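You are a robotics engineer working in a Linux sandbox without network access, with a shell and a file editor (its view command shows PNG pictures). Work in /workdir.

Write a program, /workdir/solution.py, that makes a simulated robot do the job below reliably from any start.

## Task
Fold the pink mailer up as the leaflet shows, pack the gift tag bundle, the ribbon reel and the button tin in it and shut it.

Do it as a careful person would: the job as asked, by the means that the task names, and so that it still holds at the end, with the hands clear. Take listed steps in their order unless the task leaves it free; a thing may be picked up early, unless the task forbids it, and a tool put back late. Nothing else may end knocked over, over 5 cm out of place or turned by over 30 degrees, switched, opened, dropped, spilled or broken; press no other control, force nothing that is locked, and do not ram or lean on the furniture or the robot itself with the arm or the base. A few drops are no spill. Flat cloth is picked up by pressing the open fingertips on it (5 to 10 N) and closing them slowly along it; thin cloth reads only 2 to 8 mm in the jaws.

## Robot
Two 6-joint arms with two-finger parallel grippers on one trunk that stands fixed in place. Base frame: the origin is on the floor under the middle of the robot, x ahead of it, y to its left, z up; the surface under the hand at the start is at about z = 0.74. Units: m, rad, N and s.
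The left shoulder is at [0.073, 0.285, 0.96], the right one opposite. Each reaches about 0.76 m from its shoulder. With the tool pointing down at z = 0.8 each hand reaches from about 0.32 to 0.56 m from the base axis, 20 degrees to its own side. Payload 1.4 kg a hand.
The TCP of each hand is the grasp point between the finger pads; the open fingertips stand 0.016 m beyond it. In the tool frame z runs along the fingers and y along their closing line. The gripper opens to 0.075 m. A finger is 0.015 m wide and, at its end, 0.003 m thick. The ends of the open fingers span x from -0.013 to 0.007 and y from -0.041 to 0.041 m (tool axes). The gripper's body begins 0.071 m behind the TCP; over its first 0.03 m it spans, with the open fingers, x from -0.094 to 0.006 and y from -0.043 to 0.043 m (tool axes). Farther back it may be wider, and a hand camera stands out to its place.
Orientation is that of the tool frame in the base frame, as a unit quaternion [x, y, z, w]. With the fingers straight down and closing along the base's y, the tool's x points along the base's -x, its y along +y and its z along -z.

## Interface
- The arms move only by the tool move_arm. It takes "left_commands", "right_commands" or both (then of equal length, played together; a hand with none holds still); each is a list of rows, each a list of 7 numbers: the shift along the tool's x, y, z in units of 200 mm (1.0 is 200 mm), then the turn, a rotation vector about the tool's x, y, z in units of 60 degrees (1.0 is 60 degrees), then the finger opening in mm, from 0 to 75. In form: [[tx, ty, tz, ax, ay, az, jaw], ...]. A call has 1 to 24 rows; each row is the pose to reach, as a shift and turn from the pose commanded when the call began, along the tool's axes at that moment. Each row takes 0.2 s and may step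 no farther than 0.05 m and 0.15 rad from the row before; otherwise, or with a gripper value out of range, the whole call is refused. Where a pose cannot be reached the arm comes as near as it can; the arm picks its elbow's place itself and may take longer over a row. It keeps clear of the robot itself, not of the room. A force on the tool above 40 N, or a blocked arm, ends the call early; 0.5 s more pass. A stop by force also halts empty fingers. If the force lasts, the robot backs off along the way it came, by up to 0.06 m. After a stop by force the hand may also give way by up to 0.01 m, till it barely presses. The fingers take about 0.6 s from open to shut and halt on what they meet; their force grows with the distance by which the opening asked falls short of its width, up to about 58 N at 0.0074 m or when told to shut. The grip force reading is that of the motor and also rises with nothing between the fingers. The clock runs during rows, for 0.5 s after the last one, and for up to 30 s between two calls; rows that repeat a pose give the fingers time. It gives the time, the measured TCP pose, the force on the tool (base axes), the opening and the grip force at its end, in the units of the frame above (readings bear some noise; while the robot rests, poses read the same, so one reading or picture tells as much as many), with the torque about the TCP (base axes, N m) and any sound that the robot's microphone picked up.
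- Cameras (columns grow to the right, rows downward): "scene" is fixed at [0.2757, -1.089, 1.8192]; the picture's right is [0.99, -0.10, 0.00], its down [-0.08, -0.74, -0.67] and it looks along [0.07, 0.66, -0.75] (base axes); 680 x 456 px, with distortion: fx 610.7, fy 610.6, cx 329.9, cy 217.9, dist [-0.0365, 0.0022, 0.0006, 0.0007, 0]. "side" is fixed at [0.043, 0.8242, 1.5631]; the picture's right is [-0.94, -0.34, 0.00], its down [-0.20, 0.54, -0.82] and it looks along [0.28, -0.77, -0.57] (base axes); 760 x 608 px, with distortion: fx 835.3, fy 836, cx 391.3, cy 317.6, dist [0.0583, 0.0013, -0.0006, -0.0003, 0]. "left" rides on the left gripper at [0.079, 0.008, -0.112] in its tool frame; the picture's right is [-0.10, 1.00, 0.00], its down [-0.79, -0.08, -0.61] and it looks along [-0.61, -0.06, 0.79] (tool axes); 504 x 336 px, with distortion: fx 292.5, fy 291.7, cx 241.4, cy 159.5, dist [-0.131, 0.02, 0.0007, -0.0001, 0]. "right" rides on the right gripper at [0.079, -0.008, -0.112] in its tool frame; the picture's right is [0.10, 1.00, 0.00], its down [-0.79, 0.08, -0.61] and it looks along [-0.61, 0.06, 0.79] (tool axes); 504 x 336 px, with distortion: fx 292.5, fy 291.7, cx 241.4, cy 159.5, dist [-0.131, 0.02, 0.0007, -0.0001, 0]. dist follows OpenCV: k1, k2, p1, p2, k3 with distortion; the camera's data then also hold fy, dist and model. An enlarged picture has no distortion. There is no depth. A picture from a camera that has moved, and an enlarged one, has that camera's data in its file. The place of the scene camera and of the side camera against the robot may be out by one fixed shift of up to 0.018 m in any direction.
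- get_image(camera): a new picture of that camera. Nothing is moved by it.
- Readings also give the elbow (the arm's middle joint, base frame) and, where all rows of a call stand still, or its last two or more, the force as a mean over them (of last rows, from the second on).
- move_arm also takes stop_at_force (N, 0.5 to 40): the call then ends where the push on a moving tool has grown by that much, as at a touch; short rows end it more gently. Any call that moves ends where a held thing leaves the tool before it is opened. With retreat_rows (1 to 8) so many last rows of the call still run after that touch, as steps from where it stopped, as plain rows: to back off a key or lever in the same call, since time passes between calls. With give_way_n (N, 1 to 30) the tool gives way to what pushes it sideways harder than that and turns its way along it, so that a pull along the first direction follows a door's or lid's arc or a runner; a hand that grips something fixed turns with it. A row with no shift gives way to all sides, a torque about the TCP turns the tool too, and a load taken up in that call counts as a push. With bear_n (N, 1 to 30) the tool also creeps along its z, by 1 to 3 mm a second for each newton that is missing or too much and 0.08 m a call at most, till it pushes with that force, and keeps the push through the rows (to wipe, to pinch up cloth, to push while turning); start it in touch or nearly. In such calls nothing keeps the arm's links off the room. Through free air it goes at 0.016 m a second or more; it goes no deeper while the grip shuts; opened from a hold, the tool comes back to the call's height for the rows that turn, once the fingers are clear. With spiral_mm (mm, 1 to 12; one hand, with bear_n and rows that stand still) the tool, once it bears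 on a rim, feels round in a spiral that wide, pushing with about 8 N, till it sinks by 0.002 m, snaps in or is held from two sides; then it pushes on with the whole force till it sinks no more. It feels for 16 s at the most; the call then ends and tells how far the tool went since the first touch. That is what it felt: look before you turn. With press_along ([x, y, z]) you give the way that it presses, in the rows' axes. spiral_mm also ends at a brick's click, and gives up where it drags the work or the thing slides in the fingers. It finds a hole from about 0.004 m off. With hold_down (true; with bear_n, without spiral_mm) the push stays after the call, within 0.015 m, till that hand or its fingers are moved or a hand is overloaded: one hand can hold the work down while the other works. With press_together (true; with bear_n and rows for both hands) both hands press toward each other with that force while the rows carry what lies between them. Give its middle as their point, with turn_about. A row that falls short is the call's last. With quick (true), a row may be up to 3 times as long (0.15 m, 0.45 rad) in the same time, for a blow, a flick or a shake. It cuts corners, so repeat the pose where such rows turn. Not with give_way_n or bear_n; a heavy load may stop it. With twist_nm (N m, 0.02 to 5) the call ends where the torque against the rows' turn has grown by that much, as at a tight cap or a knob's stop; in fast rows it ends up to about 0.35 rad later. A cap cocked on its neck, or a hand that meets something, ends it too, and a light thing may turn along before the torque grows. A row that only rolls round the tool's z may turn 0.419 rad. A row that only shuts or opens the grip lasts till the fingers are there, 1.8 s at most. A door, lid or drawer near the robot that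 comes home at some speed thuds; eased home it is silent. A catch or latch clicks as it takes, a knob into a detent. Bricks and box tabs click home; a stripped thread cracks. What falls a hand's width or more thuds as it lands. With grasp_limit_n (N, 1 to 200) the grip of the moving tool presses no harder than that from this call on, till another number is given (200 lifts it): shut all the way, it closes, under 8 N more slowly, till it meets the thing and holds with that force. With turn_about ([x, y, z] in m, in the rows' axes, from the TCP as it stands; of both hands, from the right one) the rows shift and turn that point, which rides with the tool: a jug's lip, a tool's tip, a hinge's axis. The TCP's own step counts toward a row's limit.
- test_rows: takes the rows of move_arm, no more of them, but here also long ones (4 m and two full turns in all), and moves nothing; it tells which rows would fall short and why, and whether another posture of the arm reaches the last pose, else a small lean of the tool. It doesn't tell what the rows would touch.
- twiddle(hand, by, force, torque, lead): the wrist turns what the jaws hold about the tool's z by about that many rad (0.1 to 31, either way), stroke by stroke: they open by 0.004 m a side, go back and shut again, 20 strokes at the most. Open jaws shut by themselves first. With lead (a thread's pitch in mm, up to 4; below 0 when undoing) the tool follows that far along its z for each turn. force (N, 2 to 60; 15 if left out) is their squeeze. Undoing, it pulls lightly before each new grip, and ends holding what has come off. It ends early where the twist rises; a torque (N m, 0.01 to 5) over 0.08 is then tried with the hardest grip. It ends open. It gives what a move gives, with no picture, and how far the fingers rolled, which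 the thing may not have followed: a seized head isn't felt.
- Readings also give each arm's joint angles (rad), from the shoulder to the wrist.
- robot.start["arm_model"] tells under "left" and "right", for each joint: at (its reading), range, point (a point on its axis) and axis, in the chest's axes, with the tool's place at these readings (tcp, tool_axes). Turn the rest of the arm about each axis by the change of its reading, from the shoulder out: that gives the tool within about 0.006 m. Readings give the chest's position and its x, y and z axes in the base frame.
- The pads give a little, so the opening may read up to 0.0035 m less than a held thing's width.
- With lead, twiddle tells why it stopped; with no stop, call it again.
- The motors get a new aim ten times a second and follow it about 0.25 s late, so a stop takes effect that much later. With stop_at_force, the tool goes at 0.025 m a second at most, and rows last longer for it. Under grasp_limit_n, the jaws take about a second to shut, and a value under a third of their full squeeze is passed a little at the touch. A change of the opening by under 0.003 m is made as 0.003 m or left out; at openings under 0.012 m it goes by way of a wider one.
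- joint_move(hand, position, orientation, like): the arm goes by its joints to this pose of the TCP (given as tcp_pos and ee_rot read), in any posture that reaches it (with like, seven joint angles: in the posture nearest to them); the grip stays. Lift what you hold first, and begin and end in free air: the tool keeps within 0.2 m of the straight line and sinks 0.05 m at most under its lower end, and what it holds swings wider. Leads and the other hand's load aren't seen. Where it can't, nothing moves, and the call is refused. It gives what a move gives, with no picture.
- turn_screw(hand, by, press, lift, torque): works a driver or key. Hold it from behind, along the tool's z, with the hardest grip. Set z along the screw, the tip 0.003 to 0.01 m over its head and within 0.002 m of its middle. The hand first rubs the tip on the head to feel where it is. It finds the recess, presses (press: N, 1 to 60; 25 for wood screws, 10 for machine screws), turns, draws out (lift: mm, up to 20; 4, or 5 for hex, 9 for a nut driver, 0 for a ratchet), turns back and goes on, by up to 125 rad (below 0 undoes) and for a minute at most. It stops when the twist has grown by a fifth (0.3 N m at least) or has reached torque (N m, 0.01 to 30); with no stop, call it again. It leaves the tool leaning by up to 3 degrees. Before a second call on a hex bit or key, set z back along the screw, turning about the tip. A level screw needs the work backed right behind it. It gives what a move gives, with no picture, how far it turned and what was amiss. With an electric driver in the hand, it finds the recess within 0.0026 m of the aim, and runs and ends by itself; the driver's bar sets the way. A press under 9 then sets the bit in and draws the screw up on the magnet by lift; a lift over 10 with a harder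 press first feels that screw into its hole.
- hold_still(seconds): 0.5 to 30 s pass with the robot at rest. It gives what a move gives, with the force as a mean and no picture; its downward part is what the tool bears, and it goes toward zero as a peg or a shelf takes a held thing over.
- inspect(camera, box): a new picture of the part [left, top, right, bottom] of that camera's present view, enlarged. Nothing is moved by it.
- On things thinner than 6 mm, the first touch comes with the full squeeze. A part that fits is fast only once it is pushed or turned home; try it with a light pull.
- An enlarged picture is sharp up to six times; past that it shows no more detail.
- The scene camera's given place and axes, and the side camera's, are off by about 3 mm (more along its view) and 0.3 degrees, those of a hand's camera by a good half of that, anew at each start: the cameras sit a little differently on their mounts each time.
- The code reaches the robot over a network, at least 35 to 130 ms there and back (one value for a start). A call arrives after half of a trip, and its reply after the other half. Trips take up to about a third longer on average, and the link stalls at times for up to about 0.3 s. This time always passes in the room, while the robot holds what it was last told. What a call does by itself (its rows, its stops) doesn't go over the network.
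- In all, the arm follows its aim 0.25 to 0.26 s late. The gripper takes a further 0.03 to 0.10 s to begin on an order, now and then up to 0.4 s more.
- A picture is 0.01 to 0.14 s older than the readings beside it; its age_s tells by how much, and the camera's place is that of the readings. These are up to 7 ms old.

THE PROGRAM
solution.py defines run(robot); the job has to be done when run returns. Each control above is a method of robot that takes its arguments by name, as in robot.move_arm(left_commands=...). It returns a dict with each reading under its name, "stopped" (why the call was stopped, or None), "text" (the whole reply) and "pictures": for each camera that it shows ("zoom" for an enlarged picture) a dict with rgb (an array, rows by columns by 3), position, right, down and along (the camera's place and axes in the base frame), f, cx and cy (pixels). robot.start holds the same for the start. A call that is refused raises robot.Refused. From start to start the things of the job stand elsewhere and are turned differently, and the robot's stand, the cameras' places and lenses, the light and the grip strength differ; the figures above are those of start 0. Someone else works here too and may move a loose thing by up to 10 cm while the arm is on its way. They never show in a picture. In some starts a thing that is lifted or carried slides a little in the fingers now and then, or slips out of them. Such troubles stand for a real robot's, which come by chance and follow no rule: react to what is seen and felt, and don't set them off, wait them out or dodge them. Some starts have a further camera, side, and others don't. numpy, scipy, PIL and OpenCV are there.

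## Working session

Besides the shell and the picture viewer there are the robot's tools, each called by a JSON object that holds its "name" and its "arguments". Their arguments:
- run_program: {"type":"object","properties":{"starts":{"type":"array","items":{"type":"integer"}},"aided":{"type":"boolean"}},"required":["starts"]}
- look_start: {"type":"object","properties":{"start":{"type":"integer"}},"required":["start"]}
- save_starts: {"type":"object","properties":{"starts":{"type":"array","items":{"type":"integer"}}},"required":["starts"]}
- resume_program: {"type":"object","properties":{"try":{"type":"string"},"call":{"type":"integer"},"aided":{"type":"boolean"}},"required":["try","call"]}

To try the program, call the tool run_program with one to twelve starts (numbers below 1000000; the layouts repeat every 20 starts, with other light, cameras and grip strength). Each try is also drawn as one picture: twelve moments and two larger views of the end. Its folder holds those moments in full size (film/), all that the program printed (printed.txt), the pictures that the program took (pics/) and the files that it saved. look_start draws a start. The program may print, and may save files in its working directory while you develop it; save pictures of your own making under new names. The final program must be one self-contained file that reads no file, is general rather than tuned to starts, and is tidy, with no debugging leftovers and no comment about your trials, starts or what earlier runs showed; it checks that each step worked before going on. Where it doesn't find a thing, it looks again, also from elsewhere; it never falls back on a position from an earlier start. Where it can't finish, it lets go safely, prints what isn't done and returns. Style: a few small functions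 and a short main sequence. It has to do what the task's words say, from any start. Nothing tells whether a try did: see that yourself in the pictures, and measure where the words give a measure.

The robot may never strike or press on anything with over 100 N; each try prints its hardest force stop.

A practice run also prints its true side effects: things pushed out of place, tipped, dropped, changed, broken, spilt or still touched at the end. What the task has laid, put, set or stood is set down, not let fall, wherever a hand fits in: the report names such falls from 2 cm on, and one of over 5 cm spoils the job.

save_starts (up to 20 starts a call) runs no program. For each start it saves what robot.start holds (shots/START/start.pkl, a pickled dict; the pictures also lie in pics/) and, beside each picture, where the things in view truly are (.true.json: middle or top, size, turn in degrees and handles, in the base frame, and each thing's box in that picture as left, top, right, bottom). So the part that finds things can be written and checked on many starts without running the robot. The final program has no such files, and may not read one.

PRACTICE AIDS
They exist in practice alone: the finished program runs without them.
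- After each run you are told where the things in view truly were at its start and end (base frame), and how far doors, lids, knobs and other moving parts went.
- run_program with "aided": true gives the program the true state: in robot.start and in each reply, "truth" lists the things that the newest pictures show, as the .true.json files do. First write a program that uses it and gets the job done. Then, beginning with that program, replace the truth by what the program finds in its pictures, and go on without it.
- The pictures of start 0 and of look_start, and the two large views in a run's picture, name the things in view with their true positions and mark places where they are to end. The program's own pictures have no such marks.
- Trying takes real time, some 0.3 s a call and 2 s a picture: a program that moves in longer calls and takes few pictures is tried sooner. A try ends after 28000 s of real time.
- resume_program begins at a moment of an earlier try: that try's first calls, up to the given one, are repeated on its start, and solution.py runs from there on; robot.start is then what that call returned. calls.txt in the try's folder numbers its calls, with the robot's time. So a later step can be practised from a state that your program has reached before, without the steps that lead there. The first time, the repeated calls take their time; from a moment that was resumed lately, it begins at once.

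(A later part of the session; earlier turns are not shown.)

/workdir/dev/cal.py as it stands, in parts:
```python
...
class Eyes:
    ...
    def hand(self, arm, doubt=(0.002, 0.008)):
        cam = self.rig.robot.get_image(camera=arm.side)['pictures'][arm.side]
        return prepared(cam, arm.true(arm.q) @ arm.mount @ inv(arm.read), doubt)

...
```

```bash
cd /workdir/dev; cat > pics.py <<'E'
# python3 pics.py out.png height run:call,call ... : the pictures taken at those calls, one row per argument
import sys,cv2,glob,numpy as np
H=int(sys.argv[2]);rows=[]
for a in sys.argv[3:]:
    run,calls=a.split(':');d='/workdir/runs/%s/'%run
    n=[int(l.split()[0]) for l in open(d+'calls.txt') if l.split()[-1] in('inspect','get_image') and l[0].isdigit()]
    fs=sorted(f for f in glob.glob(d+'pics/*.png'));fs=fs[len(fs)-len(n):]
    ims=[cv2.imread(fs[n.index(int(c))]) for c in calls.split(',')]
    r=np.hstack([cv2.resize(i,(i.shape[1]*H//i.shape[0],H),interpolation=cv2.INTER_AREA) for i in ims]).copy();cv2.putText(r,a,(3,14),0,.5,(0,255,255),1);rows.append(r)
W=max(r.shape[1] for r in rows)
cv2.imwrite(sys.argv[1],np.vstack([np.pad(r,((0,0),(0,W-r.shape[1]),(0,0))) for r in rows]))
E
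python3 pics.py /tmp/a.png 400 079_start105:557,568,572,575 079_start109:598,609,613,616
```

```text
(no output)
```

View /tmp/a.png

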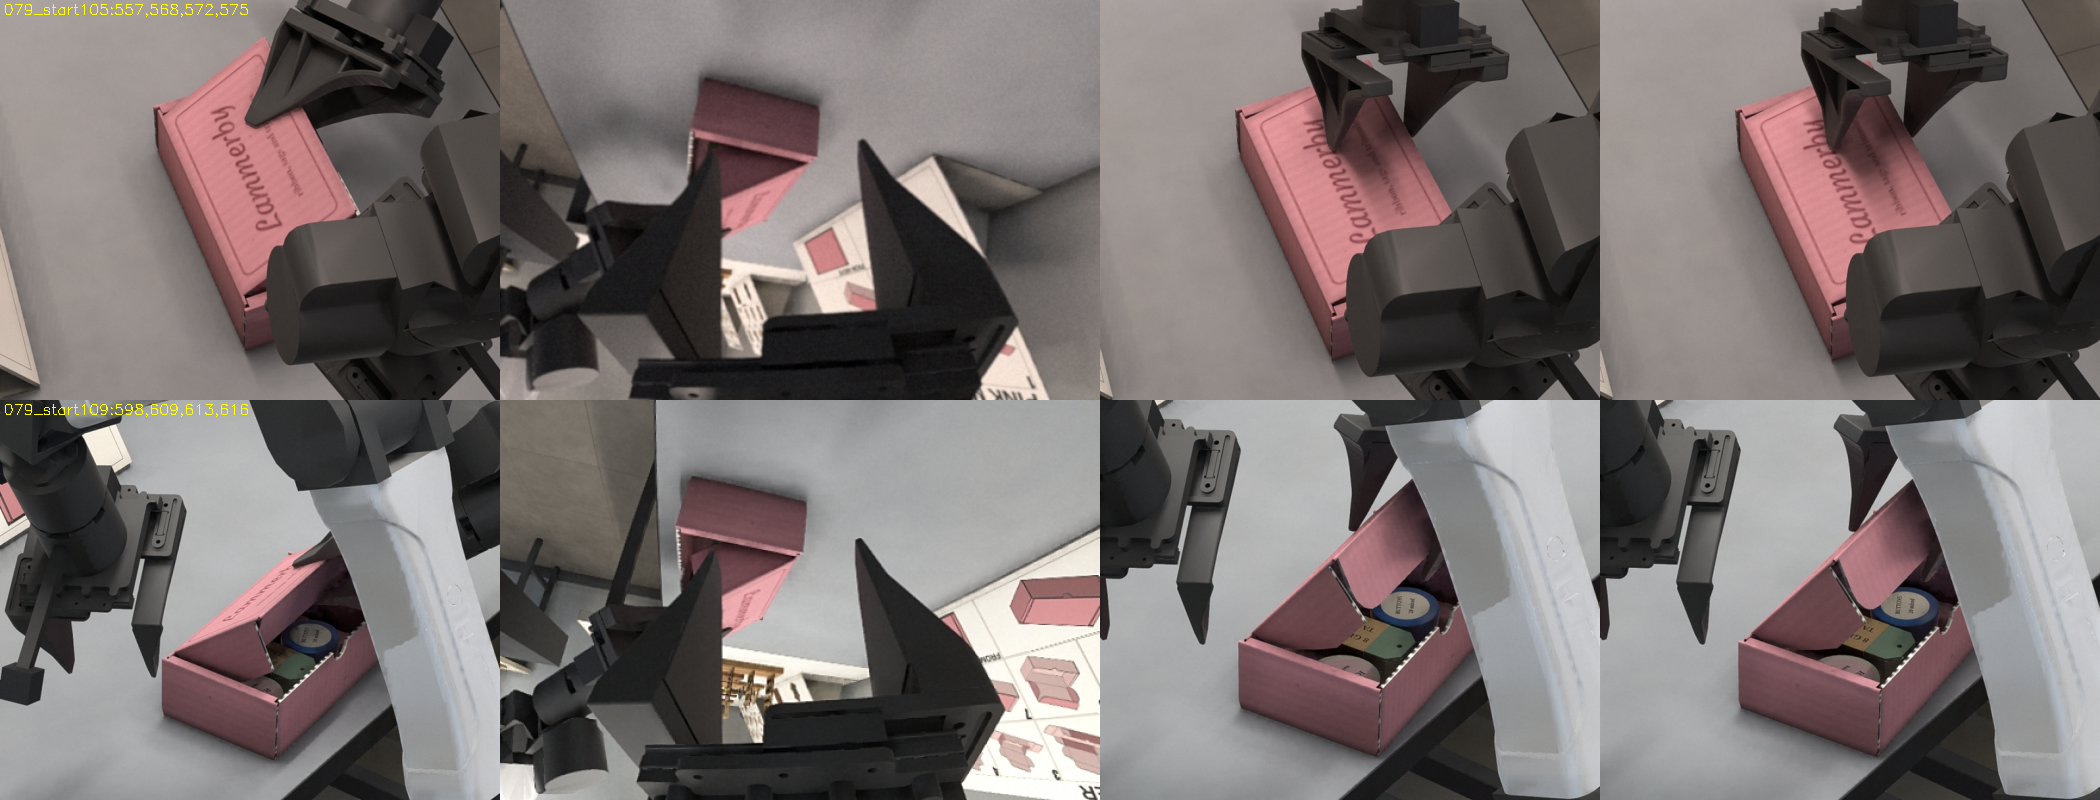

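```bash
cd /workdir/dev; python3 pics.py /tmp/a.png 480 079_start105:574,575 079_start119:549,550 079_start112:596,597; cat ../runs/079_start105/log.txt | grep "covered\|w[LR]=" | cut -c1-150 | head; for s in 102 107 109 112 114 117 119; do grep covered ../runs/079_start$s/log.txt | tail -1; done
```

```text
 401 covered 2348 tag(-6 -1 11) reel(311 -482 8) tin(411 -271 8)
 434 covered 4408 tag(-5 -0 11) reel(-5 51 11) tin(416 -271 8)
 464 covered 6328 tag(-5 -0 11) reel(-5 51 11) tin(-4 -44 11)
 506 look fold_wing/look (433.0 1.3 0.8) err(0.3 1.3 -0.1) lid=-0/-2 tL=90/81 iL=90/98 wL=97/98
 540 look fold_wing/look (435.0 -1.8 0.1) err(0.3 0.1 0.2) lid=-1/-2 tL=90/81 iL=90/98 wR=98/98
 679 snap end lid=nan flap=85 wL=97 wR=98 base=0 (1.1 -0.0 0.0)
 681 FAILED the lid does not stay shut @ shut/shut t=888 real=1899 wL=97 tL=81 oL=90 iL=98 beL=89 feR=89 wR=98 tR=92 flap=85 oR=90 iR=88 front=89 base
 581 covered 6168 tag(6 -2 11) reel(-4 51 11) tin(-5 -44 11)
 442 covered 6748 tag(-5 -0 11) reel(-5 54 11) tin(-5 -44 11)
 513 covered 6952 tag(6 -1 11) reel(-4 50 11) tin(-0 -43 11)
 446 covered 6488 tag(-3 5 11) reel(-5 49 11) tin(-2 -37 11)
 398 covered 6592 tag(1 -0 11) reel(-5 50 11) tin(-3 -45 11)
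 445 covered 6864 tag(-11 0 11) reel(-5 50 11) tin(-2 -42 11)
 447 covered 6648 tag(-7 -1 11) reel(-4 48 11) tin(-4 -43 11)
```

View /tmp/a.png

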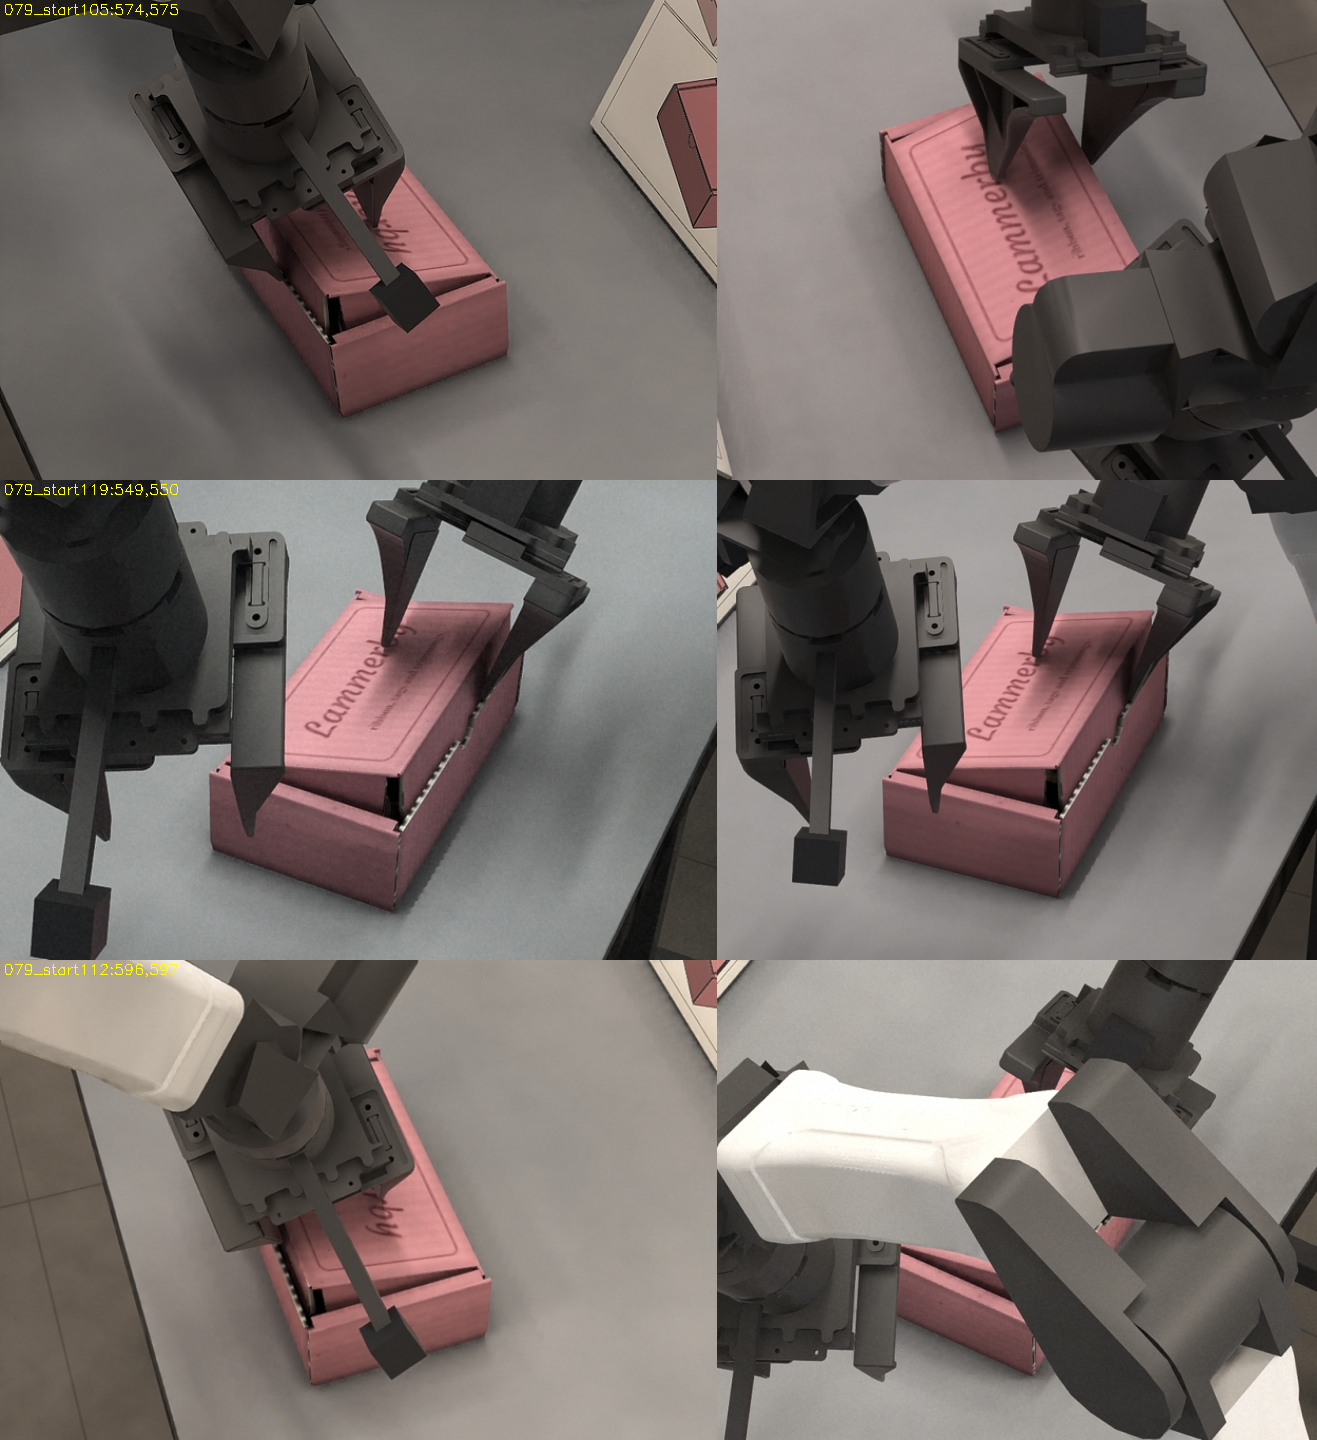

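```bash
cd /workdir; wc -l dev/*.py
```

```text
    31 dev/box.py
   134 dev/cal.py
   323 dev/core.py
   146 dev/dbg.py
    78 dev/dry.py
    35 dev/e1.py
     7 dev/ed.py
    89 dev/geo.py
    89 dev/items.py
   580 dev/job.py
     8 dev/last.py
     8 dev/lay.py
    79 dev/lib0.py
    10 dev/lk.py
     5 dev/lkl.py
   217 dev/main.py
    14 dev/mont.py
    15 dev/off.py
    11 dev/pics.py
    14 dev/plot.py
   206 dev/vis.py
    48 dev/vis0.py
     8 dev/x1.py
    16 dev/x2.py
     8 dev/x3.py
    28 dev/x4.py
  2207 total
```

```bash
cd /workdir/dev; cat core.py
```

```text
import re
from contextlib import suppress
import numpy as np
import cv2
from scipy.optimize import least_squares

X, Y, Z = np.eye(3)
SIDES = ('left', 'right')
DOWN = np.diag([-1., 1, -1])


def unit(v):
    v = np.asarray(v, float)
    return v / np.linalg.norm(v)


def expm(v):
    return cv2.Rodrigues(np.asarray(v, float))[0]


def logm(R):
    return cv2.Rodrigues(np.ascontiguousarray(R[:3, :3]))[0].ravel()


def rot(axis, deg):
    return expm(unit(axis) * np.radians(deg))


def pose(p=(0, 0, 0), R=np.eye(3)):
    T = np.eye(4)
    T[:3, :3], T[:3, 3] = R, p
    return T


def inv(T):
    return pose(-T[:3, :3].T @ T[:3, 3], T[:3, :3].T)


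def app(T, p):
    return np.asarray(p, float) @ T[:3, :3].T + T[:3, 3]


def about(point, R):
    return pose(point - R @ point, R)


def nudge(x, centre=np.zeros(3)):
    return pose(x[:3]) @ about(centre, expm(x[3:6]))


def blend(A, B, s):
    return pose(A[:3, 3] + s * (B[:3, 3] - A[:3, 3]), A[:3, :3] @ expm(s * logm(inv(A) @ B)))


def gap(A, B):
    return np.linalg.norm(B[:3, 3] - A[:3, 3]), np.linalg.norm(logm(inv(A) @ B))


def heading(T):
    return np.degrees(logm(T)[2])


def spread(poses, step, turn):
    """Places along a list of poses, counted in poses, that lie at most a step and a turn apart."""
    counts = [max(1, int(np.ceil(max(np.divide(gap(A, B), (step, turn))) - 1e-6))) for A, B in zip(poses, poses[1:])]
    return np.concatenate([i + np.arange(1, n + 1) / n for i, n in enumerate(counts)])


def between(poses, s):
    i = min(int(s), len(poses) - 2)
    return blend(poses[i], poses[i + 1], s - i)


def divide(A, targets, step, turn):
    return [between([A] + targets, s) for s in spread([A] + targets, step, turn)]


def quat_matrix(q):
    q = unit(q)
    return expm(unit(q[:3]) * 2 * np.arccos(np.clip(q[3], -1, 1)))


class Failed(Exception):
    pass


class Halted(Failed):
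    pass


JOINTS = [0, 1, 3, 4, 5, 6]
STIFF = np.array([80., 80, 80, 10, 10, 10])
FLEX = np.array([0, 0.04, 0.06, 0.12, 0.12, 0])
BORNE = np.triu(np.ones((4, 4)))[[0, 0, 1, 2, 3, 3]] * [14.4, 9.6, 4.6, 9.3]
TIP = pose([0, 0, 0.016])
MARGIN = np.array([0.08, 0.08, 0.08, 0.15, 0.1, 0.1])


class Arm:
    load = np.zeros(6)

    def __init__(self, start, side):
        m = start['arm_model'][side]
        chest = np.array(start['chest position'])
        self.side, self.tag, self.sign = side, side[0].upper(), 1 if side == 'left' else -1
        self.rest = np.radians([-10 * self.sign, 50, 90, 40, 90, 0])
        self.zero = np.array(m['at'])[JOINTS]
        self.range = np.array(m['range'])[JOINTS]
        self.points = np.array(m['point'])[JOINTS] + chest
        self.axes = np.array([unit(m['axis'][j]) for j in JOINTS])
        self.home = pose(np.array(m['tcp']) + chest, expm(logm(np.array(m['tool_axes']).T)))
        self.offset, self.seat = np.zeros(6), np.zeros(3)
        self.mount = np.eye(4)
        self.trim = np.zeros((2, 6))
        self.jaw = 1000 * start[side + '_finger_gap']
        self.update(start)
        self.cmd, self.qc = self.read.copy(), self.q.copy()
        self.goal = self.tip()

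    def update(self, reply):
        s = self.side
        self.posture = dict(position=reply[s + '_tcp_pos'], orientation=reply[s + '_ee_rot'], like=reply[s + '_joint angles'])
        self.read = pose(reply[s + '_tcp_pos'], quat_matrix(reply[s + '_ee_rot']))
        self.q = np.array(reply[s + '_joint angles'])[JOINTS]
        self.q = (self.q + self.ik(self.read, self.q, limits=False)[0]) / 2
        self.force = np.array(reply[s + '_contact_force'])
        self.width = 1000 * reply[s + '_finger_gap']

    def row(self, T, jaw):
        D = inv(self.cmd) @ T
        return [float(x) for x in (*D[:3, 3] / 0.2, *logm(D) / np.radians(60), np.clip(jaw, 0, 75))]

    def chain(self, q):
        T, P, A = np.eye(4), [], []
        for p, a, d in zip(self.points, self.axes, q - self.zero):
            P.append(app(T, p))
            A.append(T[:3, :3] @ a)
            T = T @ about(p, expm(a * d))
        return T @ self.home, np.array(P), np.array(A)

    def fk(self, q):
        return self.chain(q)[0]

    def ik(self, T, q, limits=True, tool=np.eye(4), offset=0):
        """Joint angles for a pose; at a joint's end the place is kept and the turn gives."""
        w = np.array([1, 1, 1, .03, .03, .03])
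        lo, hi = self.range[:, 0] + MARGIN, self.range[:, 1] - MARGIN
        for _ in range(50):
            C, P, A = self.chain(q + offset)
            C = C @ tool
            e = np.r_[T[:3, 3] - C[:3, 3], logm(T[:3, :3] @ C[:3, :3].T)] * w
            J = np.vstack([np.cross(A, C[:3, 3] - P).T, A.T]) * w[:, None]
            d = np.linalg.solve(J.T @ J + 5e-6 * np.eye(6), J.T @ e)
            if limits:
                J[:, ((q <= lo) & (d < 0)) | ((q >= hi) & (d > 0))] = 0
                d = np.linalg.solve(J.T @ J + 5e-6 * np.eye(6), J.T @ e)
            if np.abs(d).max() < 2e-4:
                break
            q = q + d * min(1, 0.3 / np.abs(d).max())
            if limits:
                q = np.clip(q, lo, hi)
        return q, (np.linalg.norm(e[:3]), np.linalg.norm(e[3:]) / w[3])

    def weight(self, q):
        """The moment of the arm's own weight on each joint."""
        T, P, A = self.chain(q)
        places = np.array([(P[1] + P[2]) / 2, (P[2] + P[3]) / 2, (P[3] + P[4]) / 2, app(T, [-.044, 0, -.11])])
        d = places - P[:, None]
        return ((A[:, 1:2] * d[..., 0] - A[:, :1] * d[..., 1]) * BORNE).sum(1)

    def bend(self, q):
        return self.offset + FLEX * self.weight(q) / STIFF

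    def true(self, q):
        return pose(self.seat) @ self.fk(q + self.bend(q))

    def tip(self, q=None):
        return self.true(self.q if q is None else q) @ TIP

    def solve(self, T, q=None):
        q = self.q if q is None else q
        for _ in range(2):
            q, error = self.ik(pose(-self.seat) @ T, q, tool=TIP, offset=self.bend(q))
        return q, error

    def lag(self, q):
        """How far each joint trails its command, going down and going up; friction grows with the weight borne."""
        width = np.array([0.38, 0.43, 0.4, 1.45, 1.2, 1.05]) + 0.125 * np.abs(self.weight(q)) * [0, 1, 1, 0, 0, 0]
        return np.radians(np.array([-width, width]) + [0, -0.12, -0.14, 0, 0, 0]) + self.trim

    def plan(self, path, push):
        """Joint commands that carry the fingertip along path despite the joints' friction."""
        out, q, at = [], self.q, self.q.copy()
        for T, F in zip(path, push):
            q, e = self.solve(T, q)
            if e[0] > 0.004 or e[1] > 0.6:
                raise Halted('the %s hand cannot reach %s' % (self.side, T[:3, 3].round(3)))
            s = np.clip((q - at) / np.radians(0.35), -1, 1)
            _, P, A = self.chain(q)
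            load = (np.cross(A, T[:3, 3] - self.seat - P) @ F[:3] + A @ F[3:]) / STIFF * 1.12
            lag = self.lag(q)
            at = np.where(np.abs(s) == 1, q, at)
            out.append(q + lag.mean(0) + s * (lag[1] - lag[0]) / 2 + load)
        self.want, self.way, self.load = q, s, F
        return out


class Rig:
    def __init__(self, robot):
        self.robot = robot
        self.arms = [Arm(robot.start, s) for s in SIDES]
        self.clicks = 0

    def note(self, reply):
        for a in self.arms:
            a.update(reply)
        self.clicks += 'click' in str(reply.get('heard'))

    def anchor(self, arm):
        """Makes the pose where a hand stands its commanded pose, which is unknown after a row fell short."""
        arm.cmd, arm.qc = arm.read.copy(), arm.q.copy()
        with suppress(self.robot.Refused):
            self.note(self.robot.joint_move(hand=arm.side, **arm.posture))

    def play(self, commands, jaws={}, carry=False, **options):
        """Sends joint commands {arm: [q, ...]} of equal length as rows. False: what was carried has slipped."""
        arms, commands = list(commands), {a: np.clip(q, *(a.range + [0.025, -0.025]).T) for a, q in commands.items()}
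        todo = [{a: (a.fk(q[i]), jaws[a][i] if a in jaws else a.jaw) for a, q in commands.items()} for i in range(len(commands[arms[0]]))]
        while todo:
            rows, last = [], {a: a.cmd for a in arms}
            for i, aim in enumerate(todo):
                k = max(int(max(np.divide(gap(last[a], aim[a][0]), (0.049, 0.147)))) + 1 for a in arms)
                if len(rows) + k > 24:
                    break
                rows += [(i, {a: (blend(last[a], aim[a][0], (j + 1) / k), aim[a][1]) for a in arms}) for j in range(k)]
                last = {a: aim[a][0] for a in arms}
            reply = self.robot.move_arm(**{a.side + '_commands': [a.row(*r[a]) for _, r in rows] for a in arms}, **options)
            self.note(reply)
            stop = reply['stopped'] or next((k for k in reply if 'out of reach' in k), None)
            done = min(int(re.search(r'row (\d+)', stop + ' row 99')[1]), len(rows)) if stop else len(rows)
            for a in arms:
                a.cmd, a.jaw = rows[done - 1][1][a]
                a.qc = commands[a][-1]
            todo = todo[rows[done - 1][0] + 1:]
            if stop:
                for a in self.arms:
                    if reply['stopped']:
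                        a.cmd, a.qc = a.read.copy(), a.q.copy()
                    elif a in arms:
                        self.anchor(a)
                if carry or 'left the tool' not in stop:
                    for a in arms:
                        a.goal, a.load = a.tip(), np.zeros(6)
                    if 'left the tool' in stop:
                        return False
                    raise Halted('a move was cut short')
                if not todo:
                    return self.play({a: q[-1:] for a, q in commands.items()}, **options)
        for a in arms:
            a.qc = commands[a][-1]
        return True

    def move(self, paths, step=0.035, turn=0.12, jaw={}, push={}, free=False, wait=0, **options):
        """Carries each arm's fingertip through its poses; jaw is an opening or one per pose, push a force on the work."""
        paths = {a: [a.goal] + (p if isinstance(p, list) else [p]) for a, p in paths.items()}
        places = {a: spread(p, step, turn) for a, p in paths.items()}
        n = max(map(len, places.values()))
        before, commands, jaws = {a: a.q for a in paths}, {}, {}
        for a, p in paths.items():
            s = np.interp(np.linspace(0, 1, n + 1)[1:], np.linspace(0, 1, len(places[a]) + 1), np.r_[0, places[a]])
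            dense = [between(p, x) for x in s]
            loads = [a.load] + (push[a] if isinstance(push.get(a), list) else [push.get(a, np.zeros(6))] * (len(p) - 1))
            loads = np.array([np.r_[F, np.zeros(6 - len(F))] for F in loads])
            commands[a] = a.plan(dense, np.array([np.interp(s, range(len(p)), F) for F in loads.T]).T)
            j = jaw.get(a, a.jaw)
            jaws[a] = list(np.interp(s, range(len(p)), [a.jaw, *j])) if np.ndim(j) else [j] * n
            commands[a] += commands[a][-1:] * wait
            jaws[a] += jaws[a][-1:] * wait
        for a, p in paths.items():
            a.goal = p[-1]
        ok = self.play(commands, jaws, **options)
        if ok and free:
            for a in paths:
                for j in np.flatnonzero((np.abs(a.way) == 1) & ((a.q - before[a]) * a.way > np.radians(0.3))):
                    k = int(a.way[j] > 0)
                    a.trim[k, j] += 0.15 * np.clip(a.qc[j] - a.q[j] - a.lag(a.q)[k, j], -0.01, 0.01)
        return ok

    def jaws(self, arm, opening, rows=2, **options):
        """Opens or shuts a hand where it stands."""
        self.play({arm: [arm.qc] * rows}, {arm: [opening] * rows}, **options)

    def settle(self, arms, tol=0.0015, tries=3):
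        for _ in range(tries):
            off = [a for a in arms if gap(a.tip(), a.goal)[0] > tol]
            if not off:
                return
            commands = {}
            for a in off:
                T, P, A = a.chain(a.q + a.offset)
                p = a.tip()[:3, 3]
                J = np.cross(A, p - a.seat - P).T
                held, lag = a.qc - a.q, a.lag(a.q)
                e = a.solve(a.goal)[0] - a.q
                w = np.where(np.abs(e) > np.radians(0.2), 1, 0.05) * np.array([1, .6, .6, 1.5, 2, 0])
                e = w * np.linalg.solve(J @ (J * w).T + 1e-4 * np.eye(3), a.goal[:3, 3] - p).dot(J)
                e *= min(1, 0.025 / np.abs(e).max())
                s = np.sign(e) * (np.abs(e) > np.radians(0.08))
                lead = np.where(s > 0, np.maximum(lag[1], held), np.minimum(lag[0], held))
                aim = np.where(s != 0, a.q + 0.75 * e + lead, a.q + 0.7 * held)
                commands[a] = [aim - 0.25 * s * np.abs(lead - held), aim]
            self.play(commands)


def project(cam, P):
    V = (np.asarray(P, float) - cam['position']) @ np.array([cam['right'], cam['down'], cam['along']]).T
    x, y = V[..., 0] / V[..., 2], V[..., 1] / V[..., 2]
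    if 'dist' in cam:
        k1, k2, p1, p2, k3 = cam['dist']
        r = x * x + y * y
        g = 1 + k1 * r + k2 * r * r + k3 * r ** 3
        x, y = x * g + 2 * p1 * x * y + p2 * (r + 2 * x * x), y * g + p1 * (r + 2 * y * y) + 2 * p2 * x * y
    return np.stack([cam['f'] * x + cam['cx'], cam.get('fy', cam['f']) * y + cam['cy']], -1)
```

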